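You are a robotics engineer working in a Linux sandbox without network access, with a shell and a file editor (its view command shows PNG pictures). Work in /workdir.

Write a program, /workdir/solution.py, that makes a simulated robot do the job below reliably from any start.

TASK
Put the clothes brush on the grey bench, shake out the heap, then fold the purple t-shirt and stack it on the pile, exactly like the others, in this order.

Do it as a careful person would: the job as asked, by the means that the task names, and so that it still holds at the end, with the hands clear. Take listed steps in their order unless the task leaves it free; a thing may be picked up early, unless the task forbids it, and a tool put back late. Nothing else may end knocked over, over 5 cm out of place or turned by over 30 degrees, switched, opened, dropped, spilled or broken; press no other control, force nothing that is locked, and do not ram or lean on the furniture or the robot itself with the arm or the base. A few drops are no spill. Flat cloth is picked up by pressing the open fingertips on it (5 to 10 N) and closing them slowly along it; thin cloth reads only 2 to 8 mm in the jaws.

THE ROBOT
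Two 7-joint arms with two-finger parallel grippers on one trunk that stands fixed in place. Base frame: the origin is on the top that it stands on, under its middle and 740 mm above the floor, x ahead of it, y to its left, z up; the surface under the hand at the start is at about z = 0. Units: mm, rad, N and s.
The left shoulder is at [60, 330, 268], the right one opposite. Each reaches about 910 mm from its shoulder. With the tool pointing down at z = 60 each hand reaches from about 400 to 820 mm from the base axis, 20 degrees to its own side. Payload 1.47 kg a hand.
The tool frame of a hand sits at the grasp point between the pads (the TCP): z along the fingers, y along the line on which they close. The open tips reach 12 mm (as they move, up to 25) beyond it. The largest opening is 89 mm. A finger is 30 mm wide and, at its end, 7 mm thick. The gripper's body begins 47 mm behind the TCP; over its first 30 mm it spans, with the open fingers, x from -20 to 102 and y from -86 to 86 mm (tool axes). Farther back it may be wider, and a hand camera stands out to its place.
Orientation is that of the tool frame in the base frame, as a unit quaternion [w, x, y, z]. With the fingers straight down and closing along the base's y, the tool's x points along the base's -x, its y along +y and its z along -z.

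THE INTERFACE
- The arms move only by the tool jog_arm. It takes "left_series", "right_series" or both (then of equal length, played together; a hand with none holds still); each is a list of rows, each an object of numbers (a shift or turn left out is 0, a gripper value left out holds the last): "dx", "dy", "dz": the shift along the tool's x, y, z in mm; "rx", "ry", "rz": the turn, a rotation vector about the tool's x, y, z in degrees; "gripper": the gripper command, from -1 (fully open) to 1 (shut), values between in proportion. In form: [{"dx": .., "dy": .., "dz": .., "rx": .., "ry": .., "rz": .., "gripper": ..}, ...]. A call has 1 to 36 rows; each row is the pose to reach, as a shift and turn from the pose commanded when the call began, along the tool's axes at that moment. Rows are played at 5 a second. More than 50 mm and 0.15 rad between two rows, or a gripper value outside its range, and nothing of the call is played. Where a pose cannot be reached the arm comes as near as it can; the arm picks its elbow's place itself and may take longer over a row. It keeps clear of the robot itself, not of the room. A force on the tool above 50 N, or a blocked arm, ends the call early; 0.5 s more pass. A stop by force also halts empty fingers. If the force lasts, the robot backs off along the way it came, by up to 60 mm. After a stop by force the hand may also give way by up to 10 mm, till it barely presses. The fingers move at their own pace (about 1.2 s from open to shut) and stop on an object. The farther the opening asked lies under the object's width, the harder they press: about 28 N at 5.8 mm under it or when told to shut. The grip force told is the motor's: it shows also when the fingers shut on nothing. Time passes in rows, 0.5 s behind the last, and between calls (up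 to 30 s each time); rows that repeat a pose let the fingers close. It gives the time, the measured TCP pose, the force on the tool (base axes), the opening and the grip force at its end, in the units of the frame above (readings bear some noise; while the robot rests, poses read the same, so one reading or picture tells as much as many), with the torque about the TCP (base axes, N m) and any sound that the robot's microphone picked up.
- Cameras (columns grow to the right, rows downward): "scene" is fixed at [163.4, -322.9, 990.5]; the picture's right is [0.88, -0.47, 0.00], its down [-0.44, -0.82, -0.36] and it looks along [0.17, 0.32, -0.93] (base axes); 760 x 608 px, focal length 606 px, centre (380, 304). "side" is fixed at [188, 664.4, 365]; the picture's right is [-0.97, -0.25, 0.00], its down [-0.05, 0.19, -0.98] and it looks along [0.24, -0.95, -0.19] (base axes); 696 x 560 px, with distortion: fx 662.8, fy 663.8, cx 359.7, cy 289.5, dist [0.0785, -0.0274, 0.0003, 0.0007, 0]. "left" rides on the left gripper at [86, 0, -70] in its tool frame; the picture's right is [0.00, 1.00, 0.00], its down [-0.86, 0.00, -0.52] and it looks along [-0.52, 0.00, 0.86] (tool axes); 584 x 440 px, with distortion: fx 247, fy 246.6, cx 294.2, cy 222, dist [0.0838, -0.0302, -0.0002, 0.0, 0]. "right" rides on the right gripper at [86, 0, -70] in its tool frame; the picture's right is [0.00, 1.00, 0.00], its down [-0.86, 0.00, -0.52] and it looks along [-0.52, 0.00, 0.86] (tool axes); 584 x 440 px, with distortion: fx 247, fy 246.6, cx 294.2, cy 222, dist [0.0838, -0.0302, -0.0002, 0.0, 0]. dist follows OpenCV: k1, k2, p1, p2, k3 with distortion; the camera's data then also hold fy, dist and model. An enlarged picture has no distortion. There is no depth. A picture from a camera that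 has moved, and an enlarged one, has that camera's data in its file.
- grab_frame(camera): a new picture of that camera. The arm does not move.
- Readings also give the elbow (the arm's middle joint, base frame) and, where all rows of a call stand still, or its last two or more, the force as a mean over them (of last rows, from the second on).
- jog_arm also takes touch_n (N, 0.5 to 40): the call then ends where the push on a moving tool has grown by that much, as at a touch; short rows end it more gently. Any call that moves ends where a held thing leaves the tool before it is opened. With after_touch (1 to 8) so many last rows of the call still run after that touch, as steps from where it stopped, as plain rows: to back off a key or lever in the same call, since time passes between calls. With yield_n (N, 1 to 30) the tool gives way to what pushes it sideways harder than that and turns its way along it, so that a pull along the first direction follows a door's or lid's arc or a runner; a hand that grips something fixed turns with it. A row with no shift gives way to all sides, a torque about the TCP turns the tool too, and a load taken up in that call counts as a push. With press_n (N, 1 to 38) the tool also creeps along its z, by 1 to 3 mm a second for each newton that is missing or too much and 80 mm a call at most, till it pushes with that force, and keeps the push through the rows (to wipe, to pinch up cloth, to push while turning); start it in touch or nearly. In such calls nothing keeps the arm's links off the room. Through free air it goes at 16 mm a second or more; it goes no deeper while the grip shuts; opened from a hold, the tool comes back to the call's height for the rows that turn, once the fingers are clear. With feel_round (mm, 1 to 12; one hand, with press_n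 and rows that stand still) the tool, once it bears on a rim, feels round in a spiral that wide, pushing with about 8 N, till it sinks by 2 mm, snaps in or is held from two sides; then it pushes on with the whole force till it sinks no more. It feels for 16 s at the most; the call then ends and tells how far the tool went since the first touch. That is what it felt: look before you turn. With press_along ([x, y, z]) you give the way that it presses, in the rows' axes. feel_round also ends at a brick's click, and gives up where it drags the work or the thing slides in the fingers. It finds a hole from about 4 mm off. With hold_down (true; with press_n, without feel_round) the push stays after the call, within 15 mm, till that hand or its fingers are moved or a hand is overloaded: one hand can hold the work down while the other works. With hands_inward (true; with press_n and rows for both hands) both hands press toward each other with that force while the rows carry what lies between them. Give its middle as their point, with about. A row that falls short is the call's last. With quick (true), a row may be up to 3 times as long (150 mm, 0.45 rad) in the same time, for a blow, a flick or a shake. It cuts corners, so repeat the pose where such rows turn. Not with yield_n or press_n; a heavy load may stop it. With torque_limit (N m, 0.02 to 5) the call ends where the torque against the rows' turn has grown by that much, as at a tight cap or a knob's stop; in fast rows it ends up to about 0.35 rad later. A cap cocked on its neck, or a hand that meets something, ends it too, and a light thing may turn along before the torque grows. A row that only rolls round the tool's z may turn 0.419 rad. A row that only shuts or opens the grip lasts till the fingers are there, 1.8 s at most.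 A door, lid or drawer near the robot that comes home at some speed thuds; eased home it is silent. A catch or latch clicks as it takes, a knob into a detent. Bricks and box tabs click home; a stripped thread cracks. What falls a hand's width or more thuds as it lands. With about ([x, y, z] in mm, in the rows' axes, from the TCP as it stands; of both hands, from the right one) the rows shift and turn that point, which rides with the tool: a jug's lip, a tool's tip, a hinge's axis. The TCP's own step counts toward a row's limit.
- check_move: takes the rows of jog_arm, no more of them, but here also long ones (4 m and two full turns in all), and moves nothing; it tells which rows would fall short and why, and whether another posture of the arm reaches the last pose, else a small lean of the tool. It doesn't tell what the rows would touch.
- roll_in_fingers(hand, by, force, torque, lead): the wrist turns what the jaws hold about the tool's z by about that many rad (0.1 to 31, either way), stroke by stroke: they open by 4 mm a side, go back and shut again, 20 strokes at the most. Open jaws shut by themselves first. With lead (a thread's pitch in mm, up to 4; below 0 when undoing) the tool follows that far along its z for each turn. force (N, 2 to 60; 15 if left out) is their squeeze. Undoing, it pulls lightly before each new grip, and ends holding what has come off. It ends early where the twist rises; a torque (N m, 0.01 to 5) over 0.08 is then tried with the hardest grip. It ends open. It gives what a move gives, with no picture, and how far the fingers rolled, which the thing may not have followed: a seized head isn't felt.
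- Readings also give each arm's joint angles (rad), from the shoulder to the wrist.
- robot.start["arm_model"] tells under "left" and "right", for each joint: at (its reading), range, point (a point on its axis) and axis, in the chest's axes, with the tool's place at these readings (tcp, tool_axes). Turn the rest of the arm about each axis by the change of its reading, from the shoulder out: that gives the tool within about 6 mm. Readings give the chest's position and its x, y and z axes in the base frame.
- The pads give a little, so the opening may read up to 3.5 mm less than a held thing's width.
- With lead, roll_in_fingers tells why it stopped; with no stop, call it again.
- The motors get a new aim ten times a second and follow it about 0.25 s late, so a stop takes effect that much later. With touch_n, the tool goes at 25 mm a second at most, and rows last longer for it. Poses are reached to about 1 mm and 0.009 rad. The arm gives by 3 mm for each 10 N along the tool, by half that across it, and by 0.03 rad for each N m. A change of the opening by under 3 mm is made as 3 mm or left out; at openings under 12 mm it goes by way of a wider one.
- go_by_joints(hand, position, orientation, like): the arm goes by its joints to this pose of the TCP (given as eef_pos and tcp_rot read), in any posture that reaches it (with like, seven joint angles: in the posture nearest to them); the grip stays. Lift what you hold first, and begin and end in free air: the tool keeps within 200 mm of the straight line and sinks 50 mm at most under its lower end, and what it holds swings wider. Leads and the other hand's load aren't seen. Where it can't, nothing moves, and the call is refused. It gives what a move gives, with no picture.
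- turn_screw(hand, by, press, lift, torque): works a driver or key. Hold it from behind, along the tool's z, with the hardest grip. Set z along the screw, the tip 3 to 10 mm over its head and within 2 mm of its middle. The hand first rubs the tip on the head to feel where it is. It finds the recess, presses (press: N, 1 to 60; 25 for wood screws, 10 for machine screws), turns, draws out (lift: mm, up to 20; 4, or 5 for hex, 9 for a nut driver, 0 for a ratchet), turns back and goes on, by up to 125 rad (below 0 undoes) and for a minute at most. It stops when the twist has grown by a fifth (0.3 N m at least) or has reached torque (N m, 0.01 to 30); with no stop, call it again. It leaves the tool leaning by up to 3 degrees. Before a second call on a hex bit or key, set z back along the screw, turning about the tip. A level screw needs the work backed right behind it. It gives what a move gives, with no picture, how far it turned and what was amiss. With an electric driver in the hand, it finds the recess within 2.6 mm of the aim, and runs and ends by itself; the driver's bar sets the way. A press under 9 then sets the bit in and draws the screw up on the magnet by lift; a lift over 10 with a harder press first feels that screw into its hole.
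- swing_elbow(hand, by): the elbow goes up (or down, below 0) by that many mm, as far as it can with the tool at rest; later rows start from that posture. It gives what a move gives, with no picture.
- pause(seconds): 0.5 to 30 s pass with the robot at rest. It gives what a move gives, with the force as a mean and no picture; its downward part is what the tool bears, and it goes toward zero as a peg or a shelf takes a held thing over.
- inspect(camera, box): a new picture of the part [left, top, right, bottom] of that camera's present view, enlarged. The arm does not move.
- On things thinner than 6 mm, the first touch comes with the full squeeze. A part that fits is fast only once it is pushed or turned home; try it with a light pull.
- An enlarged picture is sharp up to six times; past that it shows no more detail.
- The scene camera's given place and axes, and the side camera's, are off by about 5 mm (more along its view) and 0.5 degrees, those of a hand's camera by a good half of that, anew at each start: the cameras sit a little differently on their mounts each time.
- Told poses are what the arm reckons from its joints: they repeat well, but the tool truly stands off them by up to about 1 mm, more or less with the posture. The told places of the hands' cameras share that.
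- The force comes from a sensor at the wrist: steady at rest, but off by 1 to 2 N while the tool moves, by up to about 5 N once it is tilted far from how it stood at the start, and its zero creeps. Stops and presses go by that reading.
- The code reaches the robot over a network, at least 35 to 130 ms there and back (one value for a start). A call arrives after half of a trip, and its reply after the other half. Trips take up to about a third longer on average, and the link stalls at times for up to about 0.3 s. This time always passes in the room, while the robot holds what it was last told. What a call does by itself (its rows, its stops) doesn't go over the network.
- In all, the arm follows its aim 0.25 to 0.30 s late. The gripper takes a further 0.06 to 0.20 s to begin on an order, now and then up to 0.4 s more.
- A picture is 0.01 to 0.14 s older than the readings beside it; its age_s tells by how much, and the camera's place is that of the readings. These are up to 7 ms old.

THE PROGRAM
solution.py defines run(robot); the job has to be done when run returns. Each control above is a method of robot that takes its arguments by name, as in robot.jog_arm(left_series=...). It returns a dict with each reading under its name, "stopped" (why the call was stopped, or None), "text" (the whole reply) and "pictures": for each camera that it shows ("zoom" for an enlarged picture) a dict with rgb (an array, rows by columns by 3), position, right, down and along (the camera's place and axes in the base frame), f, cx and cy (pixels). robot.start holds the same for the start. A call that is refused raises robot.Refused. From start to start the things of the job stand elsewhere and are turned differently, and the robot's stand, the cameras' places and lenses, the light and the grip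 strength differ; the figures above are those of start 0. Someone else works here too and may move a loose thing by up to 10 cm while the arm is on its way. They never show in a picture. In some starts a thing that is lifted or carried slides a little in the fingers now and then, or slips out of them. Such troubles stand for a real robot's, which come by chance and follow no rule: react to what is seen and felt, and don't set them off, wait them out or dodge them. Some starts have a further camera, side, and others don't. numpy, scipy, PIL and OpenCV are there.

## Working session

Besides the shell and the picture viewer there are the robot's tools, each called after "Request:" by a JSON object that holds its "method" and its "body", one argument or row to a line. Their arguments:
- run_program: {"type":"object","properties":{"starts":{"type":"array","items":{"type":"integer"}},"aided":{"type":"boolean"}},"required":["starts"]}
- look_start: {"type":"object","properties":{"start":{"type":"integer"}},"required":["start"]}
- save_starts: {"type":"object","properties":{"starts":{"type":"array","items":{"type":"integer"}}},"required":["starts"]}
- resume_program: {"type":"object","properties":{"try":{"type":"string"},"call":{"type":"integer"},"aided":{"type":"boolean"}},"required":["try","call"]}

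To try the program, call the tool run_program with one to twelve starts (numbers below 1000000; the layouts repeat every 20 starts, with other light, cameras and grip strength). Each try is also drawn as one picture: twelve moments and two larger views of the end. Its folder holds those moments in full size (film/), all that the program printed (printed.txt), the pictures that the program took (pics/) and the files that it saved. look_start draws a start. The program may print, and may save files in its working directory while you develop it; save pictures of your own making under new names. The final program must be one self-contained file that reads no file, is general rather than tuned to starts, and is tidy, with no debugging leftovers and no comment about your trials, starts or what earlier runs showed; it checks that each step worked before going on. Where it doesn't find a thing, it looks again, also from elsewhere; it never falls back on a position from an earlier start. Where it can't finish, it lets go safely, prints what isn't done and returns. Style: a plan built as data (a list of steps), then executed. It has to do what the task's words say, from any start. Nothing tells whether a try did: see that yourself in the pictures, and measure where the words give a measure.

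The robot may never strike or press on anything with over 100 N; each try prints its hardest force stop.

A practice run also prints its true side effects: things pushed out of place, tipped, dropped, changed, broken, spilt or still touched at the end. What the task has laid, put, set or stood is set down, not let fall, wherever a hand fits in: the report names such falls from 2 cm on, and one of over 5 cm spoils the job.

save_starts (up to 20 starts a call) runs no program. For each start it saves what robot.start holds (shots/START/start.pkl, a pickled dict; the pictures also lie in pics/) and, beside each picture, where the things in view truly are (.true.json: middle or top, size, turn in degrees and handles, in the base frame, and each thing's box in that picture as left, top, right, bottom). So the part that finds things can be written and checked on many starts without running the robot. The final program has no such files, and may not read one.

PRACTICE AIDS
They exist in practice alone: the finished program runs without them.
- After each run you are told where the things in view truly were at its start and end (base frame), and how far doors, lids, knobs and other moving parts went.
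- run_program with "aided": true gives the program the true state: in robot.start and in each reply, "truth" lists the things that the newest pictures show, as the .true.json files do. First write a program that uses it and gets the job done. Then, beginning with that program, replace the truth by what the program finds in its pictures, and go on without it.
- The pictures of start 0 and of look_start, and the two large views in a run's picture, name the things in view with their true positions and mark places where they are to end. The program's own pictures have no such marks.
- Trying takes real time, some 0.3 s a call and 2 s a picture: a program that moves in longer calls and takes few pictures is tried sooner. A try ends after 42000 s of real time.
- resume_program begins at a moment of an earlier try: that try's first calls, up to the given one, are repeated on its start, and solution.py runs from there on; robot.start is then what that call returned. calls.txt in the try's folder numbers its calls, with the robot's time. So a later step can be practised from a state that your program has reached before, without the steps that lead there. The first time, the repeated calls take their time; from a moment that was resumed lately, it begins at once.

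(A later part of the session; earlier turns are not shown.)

```bash
cd /workdir && cat dev/p4.py | sed -n 1,330p
```

```text
# ---------------------------------------------------------------- the job

BRUSH_SIZE, BRUSH_HEIGHT = (122.0, 42.0), 30.0
TRAY_SIZE, TRAY_HEIGHT = (310.0, 230.0), 50.0
PILE_SEEN, PILE_HEIGHT = (340.0, 276.0), 44.0       # the pile's top, short of the collar's points
PACKET = (362.0, 280.0)                             # the folded shirt
PINCH_OPENING = 60.0
PLEAT = 20.0                    # a fold comes to lie so far beyond the fingertips that laid it
HANG_X = 235.0                  # the shirt hangs clear of the arms' feet here
COLLAR_Y = 260.0                # the right hand still reaches the collar here
SCOOP = dict(hem_bite=38.0, hem_thick=7.0, hem_slant=9.0, bite=52.0, thick=14.0, slant=24.0, force=4.0, inset=33.0, short=48.0, arc=145.0, end_slant=18.0, early=15.0)


class Job:
    def __init__(self, robot):
        self.robot = robot
        self.arms = Arms(robot)
        self.room = self.pile = self.lane = self.hem_y = None
        self.tray_place = self.tray_home = None
        self.hold = self.fit = self.corner = self.seen = self.strip = self.packet = None
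        self.face_up = False        # known from an earlier sight of the print, which a flap may hide

    # ------------------------------------------------------------ looking

    def picture(self, hand):
        """A picture by a hand's camera, with points along the links that may stand in its way."""
        reply = self.robot.grab_frame(camera=hand)
        links = []
        for arm in HANDS:
            position, turn = self.arms.tcp(arm)
            joints = [SHOULDER[arm] * [1, 1, 0], SHOULDER[arm], self.arms.now[arm + "_elbow"], position - turn.apply([0, 0, 247])]
            for start, end in itertools.pairwise(joints + [position] * (arm != hand)):
                links += list(np.linspace(start, end, 8))
        return {**reply["pictures"][hand], "links": links}

    def look(self, places, z=340.0, heading=None):
        """Pictures from above a place for each hand named."""
        paths = {}
        for hand, place in places.items():
            facing = outward(hand, place) if heading is None else heading
            offset = place - 84 * direction(facing) - SHOULDER[hand][:2]
            place = SHOULDER[hand][:2] + np.clip(length(offset) + 34, 340, 700) * direction(bearing(offset))
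            paths[hand] = [{"z": max(self.arms.pose(hand)[2], min(z, 200))},
                           {"place": place, "z": z, "heading": facing, "lean": 22, **UPRIGHT, "opening": WIDE_OPEN}]
        self.arms.move(paths)
        return [self.picture(hand) for hand in places]

    def rest(self, *hands):
        """Move hands up and aside, out of the other one's way."""
        places = {"left": np.array([270.0, 590.0]), "right": np.array([300.0, max(-560.0, self.room.right + 160)])}
        self.arms.move({hand: [{"z": max(self.arms.pose(hand)[2], 160)},
                               {"place": places[hand], "z": 310, "heading": outward(hand, places[hand]), **UPRIGHT, "opening": WIDE_OPEN}]
                        for hand in hands})

    def work_with(self, hand):
        self.rest(*(other for other in HANDS if other != hand))
        return hand

    def find(self, what, hand, near, size, heights, tolerance=28):
        """Find a thing by its colour and size, from above a place and else from around it."""
        for shift in ((0, 0), (20, 20), (-70, 70), (70, -70), (0, 150)):
            pictures = self.look({hand: near + shift})
            for top, lies_there in heights:
                view = View(pictures, top - 2, self.room)
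                box = find_box(view, what, size, tolerance)
                if box and lies_there(box.middle):
                    return box, top
            near = patch_middle(view, what, near) if size[1] > 100 else near
        raise Trouble(f"the {what} is not in sight")

    def on_pile(self, place):
        return self.pile.distance(place) < 0

    def floor(self, place):
        return PILE_HEIGHT * self.on_pile(place)

    def see_shirt(self, z=5.0, heaped=False):
        """Look over the whole lane with both hands; again from elsewhere if a part was hidden."""
        middle, pictures = np.array([self.room.back - 220, self.hem_y + 335]), []
        for shift, apart in (([0, 0], 190), ([-130, 0], 260), ([-60, -260], 190)):
            pictures += self.look({hand: middle + shift + [0, SIDE[hand] * apart] for hand in HANDS}, heading=0)
            if heaped and len(pictures) < 4:
                continue
            view = View(pictures, z, self.room, carve=heaped)
            if area(opened(view.mask("shirt"), 20)) > 15000 and Shirt(view).hidden < 60:
                break
        return Shirt(view)

    def find_pile(self, near):
        top, _ = self.find("pile", self.work_with("right"), near, PILE_SEEN, [(PILE_HEIGHT, lambda _: True)])
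        self.pile = Box(top.at(8), PACKET, top.angle)

    def survey(self):
        for hand in sorted(HANDS, key=lambda hand: -SIDE[hand] * self.arms.pose(hand)[1]):
            pose = np.array([415, 20 + 350 * SIDE[hand], 375, 0, 24, 0, 0.0])
            self.arms.unwind(hand, pose[:3], orientation(hand, pose))
        pictures = [self.picture(hand) for hand in HANDS]
        self.room = self.arms.room = find_room(View(pictures, 0.0, None))
        view = View(pictures, 0.0, self.room)
        ends = {"pile": self.room.right + 350, "tray": self.room.left - 200}
        rough = {what: patch_middle(view, what, np.array([self.room.back - 350, y])) for what, y in ends.items()}
        self.find_pile(rough["pile"])
        self.tray_place = rough["tray"]
        self.lane = (self.pile.corners()[:, 1].max() + 10, self.room.left - 5)
        self.hem_y = max(self.lane[0] + 22, min(-130, self.room.left - 650))

    # ------------------------------------------------------------ the brush and the tray

    def grasp(self, hand, place, heading, z, opening, width):
        """Take a rigid thing from above."""
        self.arms.move({hand: [{"place": place, "z": max(z + 130, 220), "heading": heading, **UPRIGHT, "opening": opening},
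                               {"z": z + 45, "speed": STEADY}]}, speed=STEADY)
        if not self.arms.move({hand: [{"z": z}]}, speed=5, touch_n=6):
            self.arms.move({hand: [{"opening": 0}, {}, {}]}, speed=SLOW)
            if width[0] < self.arms.gap(hand) < width[1]:
                self.arms.holding.add(hand)
                return
        self.arms.move({hand: [{"opening": opening}, {}, {"z": z + 120}]}, speed=STEADY)
        raise Trouble("the fingers did not close on the thing")

    def set_down(self, hand, z, opening):
        """Lower what the hand holds till it stands, at about z, and let go."""
        self.arms.move({hand: [{"z": min(z + 18, self.arms.pose(hand)[2])}]}, speed=SLOW)
        self.arms.move({hand: [{"z": max(z - 20, 3)}]}, speed=3, touch_n=2)
        self.arms.move({hand: [{"opening": opening}, {}, {}, {"z": z + 110}]}, speed=SLOW)

    def find_brush(self, near):
        return self.find("brush", "right", near, BRUSH_SIZE,
                         [(PILE_HEIGHT + BRUSH_HEIGHT, self.on_pile), (BRUSH_HEIGHT, lambda _: True)], tolerance=22)

    def free_place(self):
        """A clear place for the brush, right of the pile, and its heading there."""
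        view = View(self.look({"right": np.array([self.room.back - 230, max(self.pile.middle[1] - 230, self.room.right + 140)])}), 0.0, self.room)
        bare = opened(view.mask("bench"), 6)
        clearance = depth_map(closed(bare, 10) & (MAP[..., 0] < self.room.back) & (self.pile.distance(MAP) > 20))
        options = []
        for x, y, axis in itertools.product(np.arange(250, self.room.back - 90, 15),
                                            np.arange(self.room.right + 60, self.pile.middle[1] - 120, 15), (0, 45, 90, 135)):
            place = np.array([x, y])
            room = value_at(clearance, place + np.outer([-45, 0, 45], direction(axis))).min()
            options.append((min(room, 75) - self.pile.distance(place) / 10, room, place, heading_along("right", place, axis)))
        for _, room, place, heading in sorted(options, key=lambda option: -option[0]):
            if room > 40 and self.room.strain("right", place, heading) == 0:
                return place, heading
        raise Trouble("the bench has no free place for the brush")

    def put_brush_on_bench(self):
        place, heading = self.free_place()
        brush, top = self.find_brush(self.pile.at(0, 70))
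        z = top - BRUSH_HEIGHT + 6
        self.grasp("right", brush.middle, heading_along("right", brush.middle, brush.angle), z, 80, (26, 50))
        self.arms.move({"right": [{"z": PILE_HEIGHT + 24}, {"place": place, "heading": heading}]}, speed=SLOW)
        self.set_down("right", 6, 66)
        brush, top = self.find_brush(place)
        if top > BRUSH_HEIGHT or brush.middle[1] > self.pile.middle[1] or self.pile.distance(brush.corners()).min() < 5:
            raise Trouble("the brush does not lie clear of the pile")

    def parking_side(self):
        return 1 if self.room.left > 660 else -1

    def find_tray(self):
        hand = self.work_with("left" if self.tray_place[1] > -100 else "right")
        tray, _ = self.find("tray", hand, self.tray_place, TRAY_SIZE,
                            [(PILE_HEIGHT + TRAY_HEIGHT, self.on_pile), (TRAY_HEIGHT, lambda _: True)])
        return Box(tray.middle, TRAY_SIZE, wrap(tray.angle, 45 * self.parking_side(), 180))

    def tray_grip(self, tray, goal):
        """The strain, the hand, the wall and the turn for carrying the tray by the middle of a long wall."""
        options = []
        for hand, side, half_turn in itertools.product(HANDS, (1, -1), (0, 180)):
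            wall = side * (TRAY_SIZE[1] / 2 - 4)
            strain = sum(self.room.strain(hand, box.at(0, wall), box.angle + half_turn, z=60) for box in (tray, goal))
            options.append((strain - SIDE[hand] * side + half_turn / 90, hand, wall, half_turn))
        return min(options)

    def carry_tray(self, tray, goal):
        """The way leads round the foot of the arm that carries, and high over the shirt."""
        _, hand, wall, half_turn = self.tray_grip(tray, goal)
        foot, path = SHOULDER[self.work_with(hand)][:2], []
        ends = [(outward(hand, box.middle), length(box.middle - foot), box.angle, 230 if box.middle[0] > 280 else 120) for box in (tray, goal)]
        for around, radius, angle, z in np.linspace(*ends, 7):
            middle = np.clip(foot + radius * direction(around), [-200, self.room.right + 210], [self.room.back - 210, 1000])
            path.append({"place": Box(middle, TRAY_SIZE, angle).at(0, wall), "z": z, "heading": angle + half_turn})
        path[0]["place"], path[-1]["place"] = tray.at(0, wall), goal.at(0, wall)
        self.grasp(hand, path[0]["place"], path[0]["heading"], self.floor(tray.middle) + 16, 45, (0.8, 8))
        self.arms.move({hand: [{"z": self.floor(tray.middle) + 50, "speed": SLOW}, *path]}, speed=40)
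        self.set_down(hand, self.floor(goal.middle) + 16, 45)
        self.tray_place = goal.middle

    def bring_tray(self, tray, goal, relay):
        """Move the tray till it stands at the goal; by way of a relay place if no hand reaches both."""
        for _ in range(4):
            if length(tray.middle - goal.middle) < 20 and abs(tray.angle - goal.angle) < 10:
                return
            stops = [stop for stop in (goal, relay) if self.tray_grip(tray, stop)[0] < math.inf]
            if not stops:
                break
            self.carry_tray(tray, stops[0])
            tray = self.find_tray()
        raise Trouble("the tray does not get to its place")

    def park_tray(self):
        """The shirt needs the tray's place too, so the tray waits beside the foot of an arm."""
        tray, side = self.find_tray(), self.parking_side()
        self.tray_home = self.tray_home or tray
        wall = np.array([[TRAY_SIZE[1] / 2, 590 * side + along] for along in np.linspace(-155, 155, 12)])
        x = next((x for x in np.arange(30.0, -10.0, -5.0) if self.pile.distance(wall + [x, 0]).min() > 45), -10.0)
        self.bring_tray(tray, Box(np.array([x, 590.0 * side]), TRAY_SIZE, 90.0 * side), Box(self.pile.at(0, 10), TRAY_SIZE, self.pile.angle))

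    def return_tray(self):
        relay = Box(np.array([self.room.back - 330, max(self.lane[0] + 170, 0)]), TRAY_SIZE, 0.0)
        self.bring_tray(self.find_tray(), self.tray_home, relay)

    # ------------------------------------------------------------ handling cloth

    def easiest(self, hand, place, axis, freedom=90):
        """The strain and heading of the best pinch at a place, with the jaws closing about across an axis."""
        options = []
        for off in sorted(range(-freedom, freedom + 1, 15), key=abs):
            heading = heading_along(hand, place, axis + off)
            options.append((self.room.strain(hand, place, heading) + abs(off) / 3, heading))
        return min(options)

    def pinch(self, spots, top=5.0):
        """Press the open fingertips on the cloth and close them along it. spots: hand -> (place, heading)."""
        if any(self.room.strain(hand, *spot) == math.inf for hand, spot in spots.items()):
            raise Trouble("the place to pinch is out of reach")
        self.arms.move({hand: [{"place": place, "z": top + 130, "heading": heading, **UPRIGHT, "opening": PINCH_OPENING}]
                        for hand, (place, heading) in spots.items()})
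        self.arms.move(dict.fromkeys(spots, [{"z": top + 4}]), speed=STEADY)
        self.arms.move({hand: [{}, {"opening": 0}, {}] for hand in spots}, speed=STEADY, press_n=6)
        self.check_caught(spots)

    def check_caught(self, hands):
        if min(map(self.arms.gap, hands)) < 1.2:
            raise Trouble("the fingers caught no cloth")
        self.arms.holding |= set(hands)

    def scoop_poses(self, hand, place, inward, bite, thickness, steepest):
        """The inner finger rests on the cloth at a place, while the outer one slides up to it along the bench."""
        gaps = np.arange(min(bite + 20, 86), 15.0, -6.0)
        slant = np.minimum(np.arcsin(thickness / (gaps + FINGER)), math.radians(steepest))
        beyond = np.interp(gaps, *FINGER_REACH) - TIP
        back = gaps / 2 * np.cos(slant) + beyond * np.sin(slant)
        z = (gaps / 2 + FINGER) * np.sin(slant) + beyond * np.cos(slant)
        ways = sorted(itertools.product(range(-30, 31, 10), range(0, 37, 6)), key=lambda way: abs(way[0]) + way[1])
        for off, tilt in ways:
            heading = wrap(inward + off - 90, 0, 180)
            side = np.sign(wrap(inward + off - heading))
            poses = np.column_stack([place - np.outer(back, direction(inward + off)), z + tilt / 4,
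                                     np.tile([heading, 0, tilt], (len(gaps), 1)), side * np.degrees(slant), gaps])
            if np.min(self.room.margins(hand, poses)) >= 0:
                return poses
        raise Trouble("the place to scoop is out of reach")

    def scoop(self, box, end, bite, thickness, steepest):
        """Take all the layers at an end of the folded shirt; a pinch from above would get only the top ones."""
        spots, inward = self.end_spots(box, end, bite), box.angle + 90 + 90 * end
        poses = {hand: self.scoop_poses(hand, place, inward, bite, thickness, steepest) for hand, place in spots.items()}
        paths = {hand: [{name: pose[index] for name, index in Arms.POSE.items()} for pose in poses[hand]] for hand in poses}
        self.arms.move({hand: [{**path[0], "z": 135}] for hand, path in paths.items()})
        self.arms.move({hand: [{"z": path[0]["z"] + 6}] for hand, path in paths.items()}, speed=STEADY)
        self.arms.move({hand: [{}] * 5 for hand in paths}, speed=STEADY, press_n=SCOOP["force"])
        for hand, path in paths.items():
            offset = self.arms.pose(hand)[2] - path[0]["z"]
            for waypoint in path:
                waypoint["z"] += min(offset, 1.5)
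        self.arms.move({hand: [*path[1:], {"opening": 0, "z": path[-1]["z"] + 2}, {}, {}] for hand, path in paths.items()}, speed=STEADY)
        self.check_caught(spots)

    def lay(self, start, end, slope_from, low, width=None):
        """Let what hangs from the bar come down at 45 degrees between two places, and let go of it."""
        run = length(end - start)
        slope = min(run, slope_from - low)
        width = width or self.arms.bar()[5]
        self.arms.carry([{"place": start, "z": slope_from},
                         {"place": start + (end - start) * slope / run, "z": slope_from - slope},
                         {"place": end, "z": low, "width": width, "speed": SLOW}, {},
                         {"opening": 36}, {}, {"z": low + 90}])

    @staticmethod
    def smoothing_release(place, z, toward):
        """Waypoints that open the hands and stroke the end of the cloth over as they leave."""
        return [{"place": place, "z": z, "speed": SLOW}, {}, {"opening": 30}, {},
                {"place": place + 25 * direction(toward), "z": z + 22, "speed": SLOW}, {"z": z + 100, "slant": 0}]

    def note_hold(self, middle, width, trail, slack=0.0):
        trail = np.array([trail, 0.0])
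        self.face_up = False
        self.hold = Hold(middle - slack * trail + np.outer([1, -1], [0, width / 2]), trail, slack)

    def nearest_x(self, ys):
        """The least x at which both hands work at ease, at the given y of each."""
        for x in np.arange(190.0, 300.0, 5.0):
            if all(self.room.strain(hand, np.array([x, y]), 90) < math.inf for hand, y in zip(HANDS, ys)):
                return x
        return HANG_X

    # ------------------------------------------------------------ shaking out

    def pinch_edge(self, angles):
        """Take the shirt by the most pointed bit of its edge, in one of some directions. Returns whether it is a corner."""
        shirt = self.see_shirt(z=10, heaped=True)
        options = []
        for angle in angles:
            tip, inward, bulk = shirt.tip(direction(angle))
            strain, heading = self.easiest("left", tip + 28 * direction(inward), inward)
            options.append((bulk / 100 + strain / 2 + 40 * (abs(self.pile.distance(tip)) < 70), angle, tip, inward, heading, bulk))
        _, _, tip, inward, heading, bulk = min(options)
        self.rest("right")
        try:
            self.pinch({"left": (tip + 28 * direction(inward), heading)}, top=self.floor(tip) + 10)
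        except Trouble:
            self.arms.move({"left": [{"z": 150, "opening": PINCH_OPENING}]})
            self.pinch({"left": (tip + 70 * direction(inward), heading)}, top=self.floor(tip) + 15)
            return False
        return bulk < 3600 and area(shirt.mask) > 110000

    def shake_and_trail(self, high, low):
        """Shake the shirt in the left hand, and lower it along the bench, so that its lowest end lies apart."""
        start = np.array([min(270.0, self.room.back - 410), max(self.lane[0] + 110, -150.0)])
        end = np.array([370.0, min(start[1] + high - low, self.room.left - 150)])
        half_way = np.array([start[0], (start[1] + end[1]) / 2])
        up, down = {"z": high}, {"z": high - 110}
        self.arms.move({"left": [{"place": start + [20, 60], "z": 500, "heading": outward("left", start)}, {"place": start, **up},
                                 down, down, up, up, down, down, up, up, up, {"z": high - 40, "speed": 55},
                                 {"place": half_way, "z": (high + low) / 2 - 30, "speed": 55},
                                 {"place": end, "z": low, "heading": outward("left", end), "speed": 55}]})
```

```bash
cd /workdir && cat dev/p4.py | sed -n 331,640p
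```

```text
        return start, end

    def pinch_tail(self, start, end):
        """Take the end of the trailed shirt with the right hand, if it hung at full length."""
        view = View(self.look({"right": start + 0.3 * (end - start)}, z=280, heading=0), 6.0, self.room)
        if area(opened(view.mask("shirt"), 20)) < 15000:
            return False
        tip, inward, _ = Shirt(view).tip(direction(bearing(start - end)))
        place = tip + 26 * direction(inward)
        strain, heading = self.easiest("right", place, inward)
        if length(place - end) < 0.6 * length(start - end) or strain == math.inf:
            return False
        self.pinch({"right": (place, heading)}, top=8)
        return True

    def shake_out(self):
        """The lowest point of a hanging shirt is a corner, so end with a corner in each hand."""
        corner, self.corner = self.corner, None
        if corner:
            self.pinch({self.work_with("left"): corner})
        by_corner = bool(corner) or self.pinch_edge(range(-180, 180, 15))
        for _ in range(4):
            start, end = self.shake_and_trail(*((840, 300) if by_corner else (740, 160)))
            if by_corner and self.pinch_tail(start, end):
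                self.stretch(540)
                return self.lay_away(470)
            self.arms.move({"left": [{"place": end + [110, 20], "z": 40}, {"opening": 60}, {}, {"z": 200}]}, speed=70)
            self.pinch_edge(bearing(start - end) + np.array([-15, 0, 15]))
            by_corner = True
        raise Trouble("the shirt does not hang loose")

    def stretch(self, width, shakes=2):
        """Lift the shirt, draw the hands apart till it pulls, and shake it."""
        self.arms.carry([{"z": 100}, {"place": [HANG_X + 40, self.hem_y + 320], "z": 580, "angle": 90, "width": width}, {}], speed=80)
        if not self.arms.carry([{"width": 820}], speed=5, touch_n=3):
            raise Trouble("the shirt does not come taut")
        width = self.arms.bar()[5] - 6
        up, down = {"z": 580}, {"z": 490}
        self.arms.carry([{"width": width - 10}, *[down, down, up, up] * shakes, {"width": width}], speed=FAST)

    def lay_away(self, depth):
        """Lay the stretched shirt down so that the hands end at the wall."""
        y, width = sum(self.lane) / 2, self.arms.bar()[5]
        start, end = np.array([HANG_X, y]), np.array([self.room.back - 68, y])
        slope_from = np.clip(depth - 15, end[0] - start[0], 520)
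        self.lay(start, end, slope_from, 14, min(width, self.lane[1] - self.lane[0] - 50))
        self.note_hold(end, width, -1, slope_from - (end[0] - start[0]))

    def lay_toward(self):
        """Lay the stretched shirt down so that the hands end near the robot; what hung on the far side ends on top."""
        y, width = self.hem_y + 312, self.arms.bar()[5]
        start, end = np.array([self.room.back - 75, y]), np.array([self.nearest_x([y + width / 2, y - width / 2]), y])
        self.arms.carry([{"place": [min(start[0], 420), y], "z": 530}, {"place": start + [27, 0], "z": 515}, {}])
        self.lay(start, end, length(end - start) - 10, 14)
        self.note_hold(end - [PLEAT, 0], width, 1)

    # ------------------------------------------------------------ spreading

    def see_fit(self):
        self.fit = Fit.best(self.see_shirt(), self.hold)
        self.face_up |= self.fit.face_up()

    def best_pair(self):
        """Of the landmarks in sight, the two that bring the shirt nearest to lying spread with its hem to the right."""
        ranks = {("shoulder", True): 0, ("sleeve", False): 2, ("shoulder", False): 2.5, ("sleeve", True): 3}
        spots, options = self.fit.spots() if self.fit.score > 150 else {}, []
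        pinches = {key: self.easiest("right" if key[0] == "hem" else "left", *spots[key][:2]) for key in spots}
        upper = [key for key in spots if key[0] != "hem" and pinches[key][0] < math.inf]
        for left, right in itertools.product(upper, spots.keys() & {("hem", 1), ("hem", -1)}):
            span = spots[left][0] - spots[right][0]
            if length(span) > 230 and span[1] > -40 and pinches[right][0] < math.inf:
                ends = np.array([np.multiply(LANDMARKS[name][0], [1, side]) for name, side in (left, right)])
                cost = ranks[left[0], left[1] == right[1]] + 2.5 * (length(ends - self.fit.held).max() < 110)
                cost += sum(spots[key][2] + pinches[key][0] / 80 for key in (left, right))
                options.append((cost, ends, {hand: (spots[key][0], pinches[key][1]) for key, hand in zip((left, right), HANDS)}))
        if options:
            return min(options, key=lambda option: option[0])[1:]
        if upper:
            key = min(upper, key=lambda key: (key[0] == "sleeve") + spots[key][2] + pinches[key][0] / 80)
            self.corner = spots[key][0], pinches[key][1]
        raise Trouble("no corners of the shirt can be made out that would bring its hem to the right")

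    def spread(self):
        """Take better and better pairs of corners, till the shirt lies flat along the bench."""
        for _ in range(5):
            self.see_fit()
            if self.fit.fold_ends() is not None:
                return
            ends, spots = self.best_pair()
            self.pinch(spots)
            self.stretch(length(ends[1] - ends[0]) - 80)
            if ends[0, 1] * ends[1, 1] > 0:
                self.lay_toward()
            else:
                self.lay_away(np.abs((PATTERN - ends[0]) @ direction(bearing(ends[1] - ends[0]) + 90)).max())
        raise Trouble("the shirt does not come to lie flat")

    # ------------------------------------------------------------ folding

    def pinch_line(self, ends):
        """Pinch a line along the bench: its shoulder end with the left hand, its hem end with the right."""
        axis = bearing(ends[1] - ends[0])
        self.pinch({hand: (end, self.easiest(hand, end, axis, 45)[1]) for hand, end in zip(HANDS, ends)})

    def fold_first_side(self):
        """Lifted by its far fold line and laid toward the robot, the shirt turns over, with that side folded onto it."""
        for _ in range(4):
            ends, turns_over = self.fit.fold_ends(), self.hold.trail[0] > 0
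            if ends is None:
                raise Trouble("the shirt does not lie spread")
            face_up = self.face_up != turns_over
            self.pinch_line(ends)
            self.stretch(length(ends[1] - ends[0]) - 10, shakes=0)
            self.lay_toward()
            self.face_up = face_up
            self.see_fit()
            if turns_over and not self.face_up and self.second_fold() is not None:
                return
        raise Trouble("the first side does not fold")

    def second_fold(self):
        """Where to pinch the sleeve and the hem, and where to bring them; None unless the first fold is straight and in its place."""
        ends, shirt = self.fit.fold_ends(), self.fit.shirt
        if ends is None:
            return None
        fold = shirt.edge[(shirt.normals[:, 0] < -0.8) & (shirt.edge[:, 1] < ends[0, 1]) & (shirt.edge[:, 1] > ends[1, 1])]
        if len(fold) < 40:
            return None
        line = np.polyfit(fold[:, 1], fold[:, 0], 1)
        halves = ends[:, 0] - FOLD_ENDS[:, 1] - np.polyval(line, ends[:, 1])
        if np.abs(np.polyval(line, fold[:, 1]) - fold[:, 0]).max() > 20 or (np.abs(halves - PACKET[1] / 2) > [28, 40]).any():
            return None
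        spots = {hand: self.side_grip(hand, anchor, points) for hand, anchor, points in zip(HANDS, FOLD_ENDS, (SLEEVE_GRIPS, HEM_GRIPS))}
        if not all(spots.values()):
            return None
        grips, across = np.array([place for place, _ in spots.values()]), direction(-math.degrees(math.atan(line[0])))
        beyond = (grips[:, 0] - np.polyval(line, grips[:, 1])) * across[0] - np.clip(2 * halves[0], PACKET[1] - 12, PACKET[1])
        return spots, beyond, across

    def side_grip(self, hand, anchor, points):
        """The place and heading of an early one of some points on the pattern's far side that lies well on the cloth."""
        side, options = [1, self.fit.free_side()], [(math.inf, 0, None)]
        for rank, place in enumerate(self.fit.locate(anchor * side, spread=170).place(points * side), 1):
            strain, heading = self.easiest(hand, place, 90)
            if value_at(self.fit.shirt.depth, place) > 18:
                options.append((strain + 10 * rank, rank, (place, heading)))
        return min(options)[2]

    def fold_second_side(self):
        spots, beyond, across = self.second_fold()
        self.pinch(spots)
        paths = {}
        for (hand, (grip, _)), radius in zip(spots.items(), beyond):
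            way = 2 * radius - PLEAT - 8
            paths[hand] = [{"place": grip - share * way * across, "z": 16 + rise * (0.6 * radius - 5)}
                           for share, rise in ((0.03, 0.2), (0.25, 0.8), (0.55, 1.0), (0.85, 0.6), (1.0, 0.05))]
            paths[hand] += [{}, {"opening": 36}, {}, {"z": 130}]
        self.arms.move(paths, speed=35)
        self.seen = self.see_shirt(z=8)
        self.strip = self.seen.folded(90)
        self.check_shape(self.seen, self.strip, (660, PACKET[1]), (45, 24), 18)

    def check_shape(self, shirt, box, size, tolerance, stray):
        if (np.abs(np.subtract(box.size, size)) > tolerance).any():
            raise Trouble(f"the folded shirt measures {box.size[0]:.0f} by {box.size[1]:.0f} mm")
        if np.abs(box.local(shirt.edge)[:, 1]).max() > box.size[1] / 2 + stray:
            raise Trouble("a part of the shirt sticks out")

    def end_spots(self, box, end, bite):
        """Where the inner fingers go at the two corners of an end; the left hand takes the far one."""
        edge = box.local(self.seen.edge) * [end, 1]
        sides = edge[np.abs(edge[:, 0] - box.size[0] / 2 + 78) < 34, 1]
        spots = {}
        for hand, across in zip(HANDS, (sides.min() + SCOOP["inset"], sides.max() - SCOOP["inset"])):
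            along = edge[np.abs(edge[:, 1] - across) < 10, 0].max()
            spots[hand] = box.at(end * (along - bite), across)
        return spots

    def see_collar(self, angle):
        """The middle of the strip at its collar's points, seen by the hands that hold up its hem; or None."""
        view, hands = View([self.picture(hand) for hand in HANDS], 6.0, self.room), self.arms.bar()[:2]
        local = turned(MAP[opened(view.mask("shirt"), 15)] - hands, -angle)
        local = local[(local[:, 0] > 60) & (np.abs(local[:, 1]) < 220)]
        if len(local) < 1500:
            return None
        tip = np.percentile(local[:, 0], 99.7)
        sides = np.percentile(local[np.abs(local[:, 0] - tip + 70) < 20, 1], [2, 98])
        beyond = hands + turned([[tip + 12, sides.mean() + across] for across in (-70, 70)], angle)
        return hands + turned([tip, sides.mean()], angle) if value_at(view.seen, beyond).any() else None

    def fold_hem_over(self):
        """The strip is drawn along till both hands will reach its collar; then its hem goes over in a low arc."""
        self.find_pile(self.pile.middle)
        strip, z = self.strip, SCOOP["arc"]
        self.scoop(strip, -1, SCOOP["hem_bite"], SCOOP["hem_thick"], SCOOP["hem_slant"])
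        start, collar = self.arms.bar()[:2], strip.at(strip.size[0] / 2)
        pull = max(collar[1] - COLLAR_Y, 50)
        turn = np.array([max(start[0], 325 + 0.1 * pull), start[1] + 50 - pull])
        angle = bearing(collar - turn)
        collar, along = collar - pull * direction(angle), direction(angle)
        self.arms.carry([{"z": 40, "speed": SLOW}, {"place": (3 * start + turn) / 4, "z": 85, "slant": 0},
                         {"place": turn, "z": z, "angle": angle - 90}])
        for before in (260, 200, 150):
            self.arms.carry([{"place": collar - before * along}, {}])
            if (seen := self.see_collar(angle)) is not None:
                break
        else:
            raise Trouble("the collar is not in sight")
        end = seen - (SCOOP["short"] + SCOOP["hem_bite"]) * along
        self.arms.carry([{"place": end - 90 * along, "z": z - 25, "slant": -10}, {"place": end - 30 * along, "z": 70},
                         *self.smoothing_release(end, 30, angle)])
        self.packet = Box(seen - PACKET[0] / 2 * along, PACKET, angle)
        self.see_packet("left", self.packet.at(70))

    def see_packet(self, hand, above):
        heights = 12 + PILE_HEIGHT * np.clip(1.2 - self.pile.distance(MAP) / 80, 0, 1)
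        self.seen = Shirt(View(self.look({self.work_with(hand): above}, z=370), heights, self.room))
        self.packet = self.seen.folded(self.packet.angle)
        self.check_shape(self.seen, self.packet, PACKET, (30, 24), 15)

    def stack(self):
        """Hung by its open end and laid down away from the robot, the packet turns face up."""
        packet, pile = self.packet, self.pile
        self.scoop(packet, 1, SCOOP["bite"], SCOOP["thick"], SCOOP["slant"])
        bar = self.arms.bar()
        hang = packet.local(bar[:2])[0] + packet.size[0] / 2
        ahead, z = direction(pile.angle), PILE_HEIGHT + hang
        end = pile.at(hang - packet.size[0] / 2)
        start = end - (hang - 14 + SCOOP["early"]) * ahead
        turn = pile.angle + 180 - packet.angle
        lifted = bar[:2] - 0.8 * hang * direction(packet.angle)
        self.arms.carry([{"z": 45, "speed": SLOW}, {"place": lifted, "z": min(z + 10, 340), "slant": 0},
                         {"place": [min(lifted[0], self.room.back - 400), lifted[1]], "angle": bar[4] + turn},
                         {"z": z + 25, "slant": 40}, {"place": [max(start[0], 240), start[1]]},
                         {"place": start, "z": z + 15, "speed": 35}, {}, {}])
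        self.arms.carry([{"z": z - 22, "speed": SLOW}, {"place": end - 35 * ahead, "z": PILE_HEIGHT + 48, "slant": SCOOP["end_slant"]},
                         *self.smoothing_release(end, PILE_HEIGHT + 26, pile.angle)])
        self.packet = pile
        self.see_packet("right", pile.middle)
        if np.abs(pile.local(self.packet.corners()) - pile.local(pile.corners())).max() > 22:
            raise Trouble("the shirt does not lie square on the pile")
        if area(self.seen.print) < 450:
            raise Trouble("the shirt does not lie face up")

    # ------------------------------------------------------------ ending

    def let_go(self):
        """Put down whatever is held, and open the hands above it."""
        hands = [hand for hand in HANDS if self.arms.opening[hand] < 25]
        self.arms.holding.clear()
        if not hands:
            return
        stages = [([{"z": min(130, *(self.arms.pose(hand)[2] for hand in hands))}], {"speed": STEADY}),
                  ([{"z": 20}], {"speed": 5, "touch_n": 4}), ([{"opening": 60}, {}, {"z": 220}], {"speed": STEADY})]
        for path, options in stages:
            with contextlib.suppress(Trouble, self.robot.Refused):
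                self.arms.move(dict.fromkeys(hands, path), **options)

    def clear_hands(self):
        self.rest(*HANDS)


@dataclass
class Step:
    name: str
    action: callable
    tries: int = 3
    back_to: str = None         # where to go on after a failure; by default this step is repeated


PLAN = [
    Step("look over the bench", Job.survey),
    Step("put the brush on the bench", Job.put_brush_on_bench, tries=5),
    Step("make room", Job.park_tray, tries=4),
    Step("shake out the heap", Job.shake_out, tries=5),
    Step("spread the shirt", Job.spread, tries=6, back_to="shake out the heap"),
    Step("fold the first side", Job.fold_first_side, tries=4, back_to="spread the shirt"),
    Step("fold the second side", Job.fold_second_side, back_to="shake out the heap"),
    Step("fold the hem over", Job.fold_hem_over, back_to="shake out the heap"),
    Step("stack the shirt on the pile", Job.stack, back_to="shake out the heap"),
    Step("put the tray back", Job.return_tray),
    Step("clear the hands", Job.clear_hands),
]


def run(robot):
    job = Job(robot)
    names = [step.name for step in PLAN]
    failures = dict.fromkeys(names, 0)
    index = 0
    while index < len(PLAN):
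        step = PLAN[index]
        try:
            step.action(job)
            print(f"done: {step.name}")
            index += 1
        except (Trouble, robot.Refused) as trouble:
            print(f"could not {step.name}: {trouble}")
            failures[step.name] += 1
            if job.room:
                job.let_go()
            if failures[step.name] >= step.tries:
                print("not done: " + ", ".join(names[index:]))
                return
            index = names.index(step.back_to or step.name)
```

```bash
cd /workdir && cat dev/p2.py dev/p3.py
```

```text
# ---------------------------------------------------------------- seeing
# The hand cameras' pictures are laid onto a level plane: row and column of that map are x and y.

CELL = 2.5
MAP_ORIGIN = np.array([-200.0, -1100.0])
MAP = np.stack(np.meshgrid(np.arange(MAP_ORIGIN[0], 850, CELL), np.arange(MAP_ORIGIN[1], 950, CELL), indexing="ij"), -1)
COLOURS = {                     # log(red / green) and log(blue / green), less those of the bench
    "bench": (0.01, -0.01), "shirt": (0.13, 0.48), "pile": (0.39, 0.22), "tray": (-0.38, 0.29),
    "board": (0.24, -0.39), "brush": (0.36, -0.32), "rag": (0.75, -1.05)}
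FINGER_IN_PICTURE = np.array([  # one open finger and half the gripper, in focal lengths from the middle
    [0.55, 0.14], [0.37, 0.14], [0.32, 0.40], [0.48, 0.74], [0.0, 0.74], [0.0, 1.0], [1.3, 1.0], [1.25, 0.84], [0.93, 0.55]])


def disc(diameter):
    size = 2 * round(diameter / CELL / 2) + 1
    return cv2.getStructuringElement(cv2.MORPH_ELLIPSE, (size, size))


def opened(mask, diameter):
    return cv2.morphologyEx(mask.astype(np.uint8), cv2.MORPH_OPEN, disc(diameter)) > 0


def closed(mask, diameter):
    return cv2.morphologyEx(mask.astype(np.uint8), cv2.MORPH_CLOSE, disc(diameter)) > 0


def grown(mask, by):
    return cv2.dilate(mask.astype(np.uint8), disc(2 * by)) > 0


def area(mask):
    return np.count_nonzero(mask) * CELL ** 2


def to_cells(points):
    """Places as the (column, row) pairs that OpenCV draws with."""
    return np.round((np.asarray(points) - MAP_ORIGIN) / CELL)[..., ::-1].astype(np.int32)


def value_at(layer, points):
    cells = np.clip(to_cells(points), 0, [layer.shape[1] - 1, layer.shape[0] - 1])
    return layer[cells[..., 1], cells[..., 0]]


def filled(outline):
    return cv2.fillPoly(np.zeros(MAP.shape[:2], np.uint8), [to_cells(outline)], 1) > 0


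def outlines(mask):
    """The outer outlines of a mask's patches, the largest first."""
    found, _ = cv2.findContours(mask.astype(np.uint8), cv2.RETR_EXTERNAL, cv2.CHAIN_APPROX_NONE)
    return [MAP_ORIGIN + CELL * line[:, 0, ::-1] for line in sorted(found, key=cv2.contourArea, reverse=True)]


def box_round(points, near_angle=None):
    """The rectangle that fits an outline best, along its longer side or the side nearest a given angle."""
    def spread(angle):
        local = turned(points, -angle)
        low, high = np.percentile(local, [4, 96], axis=0)
        return np.minimum(np.abs(np.minimum(local - low, high - local).min(axis=1)), 12).mean(), angle, low, high
    _, angle, low, high = min((spread(angle) for angle in np.arange(-45, 45, 0.5)), key=lambda fit: fit[0])
    middle, size = turned((low + high) / 2, angle), high - low
    crosswise = size[1] > size[0] if near_angle is None else abs(wrap(angle - near_angle, 0, 180)) > 45
    if crosswise:
        angle, size = angle + 90, size[::-1]
    return Box(middle, tuple(size), wrap(angle, near_angle or 0.0, 180))


def project(picture, points):
    """The pixels of points in a picture, and their place in focal lengths from its middle."""
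    offset = (points - picture["position"]).astype(np.float32)
    depth = np.maximum(offset @ np.float32(picture["along"]), 1)
    x, y = offset @ np.float32(picture["right"]) / depth, offset @ np.float32(picture["down"]) / depth
    k1, k2 = picture.get("dist", (0, 0))[:2]
    square = np.minimum(x * x + y * y, 2.6)
    scale = 1 + k1 * square + k2 * square * square
    return (np.float32(picture["cx"] + picture["f"] * scale * x),
            np.float32(picture["cy"] + picture.get("fy", picture["f"]) * scale * y))


class View:
    """Hand camera pictures seen from above, as if everything lay at one height, or at those of a map.

    The top of a heap seems to lie beside it; carve keeps only what all pictures show as shirt.
    """

    def __init__(self, pictures, z, room, carve=False):
        self.room = room
        on_bench = room.beyond(MAP) < 0 if room else True
        points = np.dstack([MAP, np.full(MAP.shape[:2], z)])
        layers, weights = [], []
        for picture in pictures:
            u, v = project(picture, points)
            colour = np.log(cv2.GaussianBlur(picture["rgb"].astype(np.float32), (0, 0), 0.7) + 2)
            layer = cv2.remap(colour, u, v, cv2.INTER_LINEAR)
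            free = cv2.remap(self.unmasked(picture), u, v, cv2.INTER_NEAREST) > 0
            free &= ~self.behind(picture.get("links", ()), np.asarray(picture["position"]), np.min(z))
            weight = free / length(points - picture["position"])
            layers.append(layer - self.bench_colour(layer[weight * on_bench > 0.8 * np.max(weight * on_bench)]))
            blue = layers[-1][..., 2] - layers[-1][..., 1]
            weights.append(weight * np.where(carve & (np.abs(blue) < 0.12), 10, 1))
        best = np.argmax(weights, axis=0)
        colour = np.take_along_axis(np.array(layers), best[None, :, :, None], axis=0)[0]
        self.seen = np.max(weights, axis=0) > 0
        self.light = colour[..., 1]
        self.tint = colour[..., [0, 2]] - colour[..., [1]]
        self.kind = np.argmin([self.unlike(np.float32(tint)) for tint in COLOURS.values()], axis=0)

    def unlike(self, tint):
        """The distance from a colour, which a camera may show somewhat paler or stronger."""
        strength = np.clip(self.tint @ tint / (tint @ tint), 0.8, 1.3)
        return length(self.tint - strength[..., None] * tint)

    @staticmethod
    def unmasked(picture):
        free = np.ones(picture["rgb"].shape[:2], np.uint8)
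        for side in (1, -1):
            corners = FINGER_IN_PICTURE * [side, 1] * picture["f"] + [picture["cx"], picture["cy"]]
            cv2.fillPoly(free, [corners.astype(np.int32)], 0)
        return free

    @staticmethod
    def behind(links, eye, z):
        """Where the arms' links, given as points along them, hide the plane."""
        hidden = np.zeros(MAP.shape[:2], np.uint8)
        for point in links:
            if point[2] < eye[2] - 60:
                scale = (eye[2] - z) / (eye[2] - point[2])
                centre = eye[:2] + scale * (point[:2] - eye[:2])
                cv2.circle(hidden, to_cells(centre).tolist(), round(55 * scale / CELL), 1, -1)
        return hidden > 0

    @staticmethod
    def bench_colour(samples):
        """The bench is the commonest grey among the brighter samples."""
        samples = samples[samples[:, 1] > np.percentile(samples[:, 1], 25)][::5]
        tint = samples[:, [0, 2]] - samples[:, [1]]
        grey = np.array([0.02, -0.08])
        for radius in (0.22, 0.14, 0.08):
            distance = length(tint - grey)
            near = distance <= max(radius, np.percentile(distance, 3))
            grey = np.median(tint[near], axis=0)
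        return np.median(samples[near, 1]) + np.float32([grey[0], 0, grey[1]])

    def mask(self, colour):
        """Where a colour is seen, on the bench or over one of its open edges."""
        walled = (MAP[..., 0] > self.room.back + 15) | (MAP[..., 1] < self.room.right)
        return self.seen & (self.kind == list(COLOURS).index(colour)) & ~walled & (self.room.beyond(MAP) < 100)


def find_room(view):
    """The bench ends in a dark seam at the back wall, and in a change of colour at either side."""
    x, y = MAP[:, 0, 0], MAP[0, :, 1]
    ahead = np.abs(y) < 330
    rows = np.nonzero((x > 560) & (view.seen[:, ahead].mean(axis=1) > 0.7))[0]
    back = x[rows[np.argmin([np.median(view.light[row, ahead & view.seen[row]]) for row in rows])]] - 10
    band = (x > back - 260) & (x < back - 40)
    layers = cv2.GaussianBlur(np.dstack([view.light, view.tint]), (0, 0), 1.5)
    slope = (np.gradient(layers, axis=1) * ~grown(~view.seen, 12)[..., None])[band].mean(axis=0)
    edge = length(slope) * (np.abs(y - 20) > 250)
    trials = np.arange(-400, 250, CELL)
    score = sum(np.interp(trials + side * BENCH_SIZE[1] / 2, y, edge, 0, 0) for side in (1, -1))
    middle = trials[np.argmax(score)]
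    return Room(back - BENCH_SIZE[0], back, middle - BENCH_SIZE[1] / 2, middle + BENCH_SIZE[1] / 2)


def find_box(view, colour, size, tolerance):
    """The patch of a colour whose rectangle is most like the given size, or None."""
    mask = opened(closed(view.mask(colour), 8), min(28, size[1] / 2))
    boxes = []
    for line in outlines(mask)[:4]:
        if len(line) * CELL > size[0]:
            boxes.append(box_round(line[~value_at(grown(~view.seen, 6), line)] if len(line) > 200 else line))
    best = min(boxes, key=lambda box: np.abs(np.subtract(box.size, size)).max(), default=None)
    return best if best and np.abs(np.subtract(best.size, size)).max() < tolerance else None


def patch_middle(view, colour, otherwise):
    patches = outlines(opened(view.mask(colour), 20))
    return (patches[0].min(axis=0) + patches[0].max(axis=0)) / 2 if patches else otherwise


# ---------------------------------------------------------------- the shirt
# Places on the shirt are (down from the back of the neck, out from its middle line).

HALF_PATTERN = np.array([(-5, 0), (-17, 72), (2, 90), (44, 203), (154, 367), (276, 285), (255, 243), (652, 240)], float)
PATTERN = np.vstack([HALF_PATTERN, HALF_PATTERN[:0:-1] * [1, -1]])
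LANDMARKS = {                   # where to pinch, the way into the cloth there, and how far off a hold may be
    "hem": ((623, 211), -135, 85), "shoulder": ((66, 190), -22, 85), "sleeve": ((170, 332), -78, 110)}
FOLD_ENDS = np.array([(52.0, 154.0), (626.0, 144.0)])       # where to pinch for a side fold: shoulder and hem
SLEEVE_GRIPS = np.array([(146, 310), (138, 295), (128, 280), (120, 266), (130, 252), (150, 248)], float)
HEM_GRIPS = np.array([(625, 212), (618, 204), (605, 200), (595, 190)], float)
PRINT = Box(np.array([208.0, 0.0]), (120.0, 220.0), 0.0)
STEP = 8.0                      # between the points of an outline


def along_outline(line, smooth=0.0):
    """Even points along a closed line, and their outward normals."""
    ring = np.vstack([line, line[:1]])
    run = np.concatenate([[0], np.cumsum(length(np.diff(ring, axis=0)))])
    marks = np.arange(0, run[-1], STEP)

    def at(shift):
        return np.column_stack([np.interp(marks + shift, run, axis, period=run[-1]) for axis in ring.T])
    tangent = at(5 + smooth) - at(-5 - smooth)
    winding = np.sign(cv2.contourArea(line.astype(np.float32), True))
    return at(0), turned(tangent / np.maximum(length(tangent), 1e-6)[:, None], -90 * winding)


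def depth_map(mask):
    """The distance from a mask's edge: above zero inside it, below zero outside."""
    inside, outside = (cv2.distanceTransform(part.astype(np.uint8), cv2.DIST_L2, 5) for part in (mask, ~mask))
    return CELL * (inside - outside)


SEAM, SEAM_NORMALS = along_outline(PATTERN)
PATTERN_DEPTH = depth_map(filled(PATTERN))
FABRIC = MAP[::8, ::8][PATTERN_DEPTH[::8, ::8] > 0]
FABRIC_CELL = (8 * CELL) ** 2


@dataclass
class Placement:
    """Where the flat pattern lies; sign is -1 for a part that lies turned over."""
    origin: np.ndarray
    angle: float
    sign: int = 1

    def turn(self, vectors):
        return turned(np.asarray(vectors) * [1, self.sign], self.angle)

    def place(self, points):
        return self.origin + self.turn(points)

    def on_shirt(self, places):
        return turned(np.asarray(places) - self.origin, -self.angle) * [1, self.sign]


@dataclass
class Hold:
    """How the shirt was last laid: the ends of the held line, as it would lie with no slack."""
    ends: np.ndarray
    trail: np.ndarray           # from that line toward the rest of the shirt
    slack: float                # how far short of that line the hands let go

    def depth(self, places):
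        return (np.asarray(places) - self.ends[0]) @ self.trail

    def mirrored(self, places):
        return places - 2 * self.depth(places)[..., None] * self.trail

    def flap(self, main):
        """The placement of what hung on the other side of the line."""
        return Placement(self.mirrored(main.origin), 2 * bearing(self.trail) + 180 - main.angle, -main.sign)


class Shirt:
    """The shirt as a view shows it."""

    def __init__(self, view):
        lines = outlines(closed(opened(view.mask("shirt"), 6), 12))
        if not lines or area(filled(lines[0])) < 6000:
            raise Trouble("the purple t-shirt is not in sight")
        self.view = view
        self.mask = filled(lines[0])
        self.depth = depth_map(self.mask)
        self.points = MAP[::2, ::2][self.mask[::2, ::2]]
        edge, normals = along_outline(lines[0], smooth=4)
        true_edge = ~value_at(grown(~view.seen, 10), edge)
        self.hidden = STEP * np.count_nonzero(~true_edge)
        self.edge, self.normals = edge[true_edge], normals[true_edge]
        self.tree = cKDTree(np.hstack([self.edge, 25 * self.normals]))
        self.print = self.printed()

    def tip(self, toward):
        """The farthest point in a direction, the way into the cloth from there, and the area around it."""
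        reach = self.points @ toward
        tip = self.points[reach > reach.max() - 4].mean(axis=0)
        near = self.points[length(self.points - tip) < 60]
        return tip, bearing(near.mean(axis=0) - tip), len(near) * (2 * CELL) ** 2

    def inside(self, place, depth):
        """The point nearest to a place that lies so deep within the outline."""
        deep = self.points[value_at(self.depth, self.points) >= min(depth, self.depth.max() - 5)]
        return deep[np.argmin(length(deep - place))]

    def folded(self, near_angle):
        """The rectangle round the folded shirt, along the line midway between its sides."""
        box = box_round(self.edge, near_angle)
        local, outward_across = box.local(self.edge), self.normals @ direction(box.angle + 90)
        sides = [local[(side * outward_across > 0.85) & (side * local[:, 1] > box.size[1] / 4)] for side in (1, -1)]
        if min(map(len, sides)) < 12:
            raise Trouble("the folded shirt has no straight sides")
        angle = box.angle + math.degrees(np.mean([np.polyfit(*side.T, 1)[0] for side in sides]))
        low, high = np.percentile(turned(self.edge, -angle), [1, 99], axis=0)
        return Box(turned((low + high) / 2, angle), tuple(high - low), angle)

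    def printed(self):
        """The places of the dark print, which is on the front."""
        light = cv2.GaussianBlur(self.view.light, (0, 0), 1.0)
        around = cv2.morphologyEx(np.where(self.mask, light, -9).astype(np.float32), cv2.MORPH_CLOSE, disc(70))
        blue = cv2.GaussianBlur(self.view.tint[..., 1], (0, 0), 1.5)
        dark = (around - light > 0.27) & (blue < 0.85 * np.median(blue[self.mask]))
        return MAP[opened(dark & (self.depth > 5) & self.view.seen, 18)]

    def gaps(self, placement):
        """How far each point of the pattern's edge is from a like piece of outline, and from which."""
        return self.tree.query(np.hstack([placement.place(SEAM), 25 * placement.turn(SEAM_NORMALS)]))

    def settle(self, placement, weights, scales=(30, 22, 16, 12, 10, 10)):
        """Draw the weighted part of the pattern's edge onto the outline."""
        for scale in scales:
            gap, index = self.gaps(placement)
            weight = weights * np.exp(-(gap / scale) ** 2 / 2)
            points, normals = placement.place(SEAM), self.normals[index]
            centre = np.average(points, axis=0, weights=weights + 1e-9)
            slopes = np.column_stack([normals, (turned(points - centre, 90) * normals).sum(axis=1) / 200])
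            errors = ((self.edge[index] - points) * normals).sum(axis=1)
            shift = np.linalg.solve((slopes.T * weight) @ slopes + np.eye(3), (slopes.T * weight) @ errors)
            angle = math.degrees(shift[2] / 200)
            placement = Placement(centre + shift[:2] + turned(placement.origin - centre, angle),
                                  placement.angle + angle, placement.sign)
        return placement

    def guesses(self, count=48):
        """Placements for which many pieces of the outline vote."""
        found = []
        for angle in range(0, 360, 4):
            outer, inner = np.nonzero(self.normals @ turned(SEAM_NORMALS, angle).T > 0.96)
            origins = self.edge[outer] - turned(SEAM, angle)[inner]
            votes, xs, ys = np.histogram2d(*origins.T, bins=[np.arange(-400, 1200, 12), np.arange(-1200, 1400, 12)])
            votes = cv2.GaussianBlur(votes, (0, 0), 1.0)
            rows, columns = np.nonzero(votes == cv2.dilate(votes, np.ones((7, 7))))
            for peak in np.argsort(-votes[rows, columns])[:4]:
                found.append((votes[rows[peak], columns[peak]], Placement(np.array([xs[rows[peak]], ys[columns[peak]]]) + 6.0, angle)))
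        chosen = []
        for _, guess in sorted(found, key=lambda item: -item[0]):
            if len(chosen) < count and all(length(guess.place(FOLD_ENDS) - other.place(FOLD_ENDS)).max() > 60 for other in chosen):
                chosen.append(guess)
        return chosen


class Fit:
    """The pattern, folded along the line by which it was held, laid over the shirt's outline."""

    def __init__(self, shirt, hold, guess):
        self.shirt, self.hold = shirt, hold
        self.main = shirt.settle(guess, self.flat(guess))
        self.flap = shirt.settle(hold.flap(self.main), self.flat(hold.flap(self.main)), scales=(25, 18, 12, 10))
        self.main, self.flap = sorted((self.main, self.flap), key=lambda part: -np.sum(hold.depth(part.place(FABRIC)) > 0))
        self.held = self.main.on_shirt(hold.ends)
        matched = np.zeros(len(shirt.edge))
        missing, covered = 0.0, np.zeros(len(shirt.points[::16]), bool)
        for part in (self.main, self.flap):
            gap, index = shirt.gaps(part)
            np.maximum.at(matched, index, self.flat(part) * np.exp(-(gap / 9) ** 2 / 2))
            fabric = part.place(FABRIC)
            fabric = fabric[(hold.depth(fabric) > hold.slack + 30) & value_at(shirt.view.seen, fabric)]
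            missing += np.clip(-value_at(shirt.depth, fabric) / 25, 0, 1).sum() * FABRIC_CELL
            covered |= value_at(PATTERN_DEPTH, part.on_shirt(shirt.points[::16])) > -12
        extra = np.count_nonzero(~covered & (hold.depth(shirt.points[::16]) > 2 * hold.slack + 30)) * FABRIC_CELL
        inset = value_at(PATTERN_DEPTH, self.held)
        astray = np.maximum(np.abs(inset - 20) - 35, 0).sum()
        misprinted = np.all([PRINT.distance(part.on_shirt(shirt.print)) > 25 for part in (self.main, self.flap)], axis=0)
        misprinted &= hold.depth(shirt.print) > 2 * hold.slack + 30
        self.score = STEP * matched.sum() - (missing / 2 + extra) / 80 - 3 * astray - area(misprinted) / 10

    @classmethod
    def best(cls, shirt, hold):
        return max((cls(shirt, hold, guess) for guess in shirt.guesses()), key=lambda fit: fit.score)

    def flat(self, part):
        """Which points of the pattern's edge lie clear of the held line in this part."""
        return (self.hold.depth(part.place(SEAM)) > self.hold.slack + 15).astype(float)

    def locate(self, point, spread=130):
        """The placement around a point of the shirt, if the outline bears it out there."""
        part = self.main if self.hold.depth(self.main.place(point)) > 0 else self.flap
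        away = length(SEAM - point)
        local = self.shirt.settle(part, self.flat(part) * np.exp(-(away / spread) ** 2 / 2))
        borne_out = np.mean(self.shirt.gaps(local)[0][away < 80] < 15) > 0.55
        return local if borne_out and value_at(self.shirt.depth, local.place(point)) > 10 else None

    def spots(self):
        """The landmarks that can be pinched: (name, side) -> place, way into the cloth, and doubt."""
        spots = {}
        for (name, (point, inward, tolerance)), side in itertools.product(LANDMARKS.items(), (1, -1)):
            point = np.multiply(point, [1, side])
            off = length(self.held - point)
            if off.min() < tolerance:
                end = self.hold.ends[np.argmin(off)] + self.hold.slack * self.hold.trail
                place = self.shirt.inside(end, 16)
                near = self.shirt.points[length(self.shirt.points - place) < 70]
                spots[name, side] = place, bearing(near.mean(axis=0) - place), off.min() / 100
            elif local := self.locate(point):
                other = self.flap if local.sign == self.main.sign else self.main
                overlap = value_at(PATTERN_DEPTH, other.on_shirt(local.place(point))) > -10
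                spots[name, side] = local.place(point), bearing(local.turn(direction(inward * side))), 1.0 * overlap
        return spots

    def free_side(self):
        """The side of the shirt away from the held line, if that line runs down the other side."""
        side = -np.sign(self.held[:, 1].mean())
        lengthwise = abs(self.hold.trail @ direction(self.main.angle)) < 0.4
        return side if lengthwise and -side * self.held[:, 1].mean() > 90 else None

    def fold_ends(self):
        """The shoulder and hem ends of the free side's fold line, if the shirt lies spread with its hem to the right."""
        if not self.free_side():
            return None
        points = FOLD_ENDS * [1, self.free_side()]
        parts = [self.locate(point, spread=170) for point in points]
        if not all(parts):
            return None
        ends = np.array([part.place(point) for part, point in zip(parts, points)])
        return ends if -45 < ends[0, 1] - ends[1, 1] - length(points[1] - points[0]) < 30 else None

    def face_up(self):
        return area(PRINT.distance(self.main.on_shirt(self.shirt.print)) < 20) > 450
```

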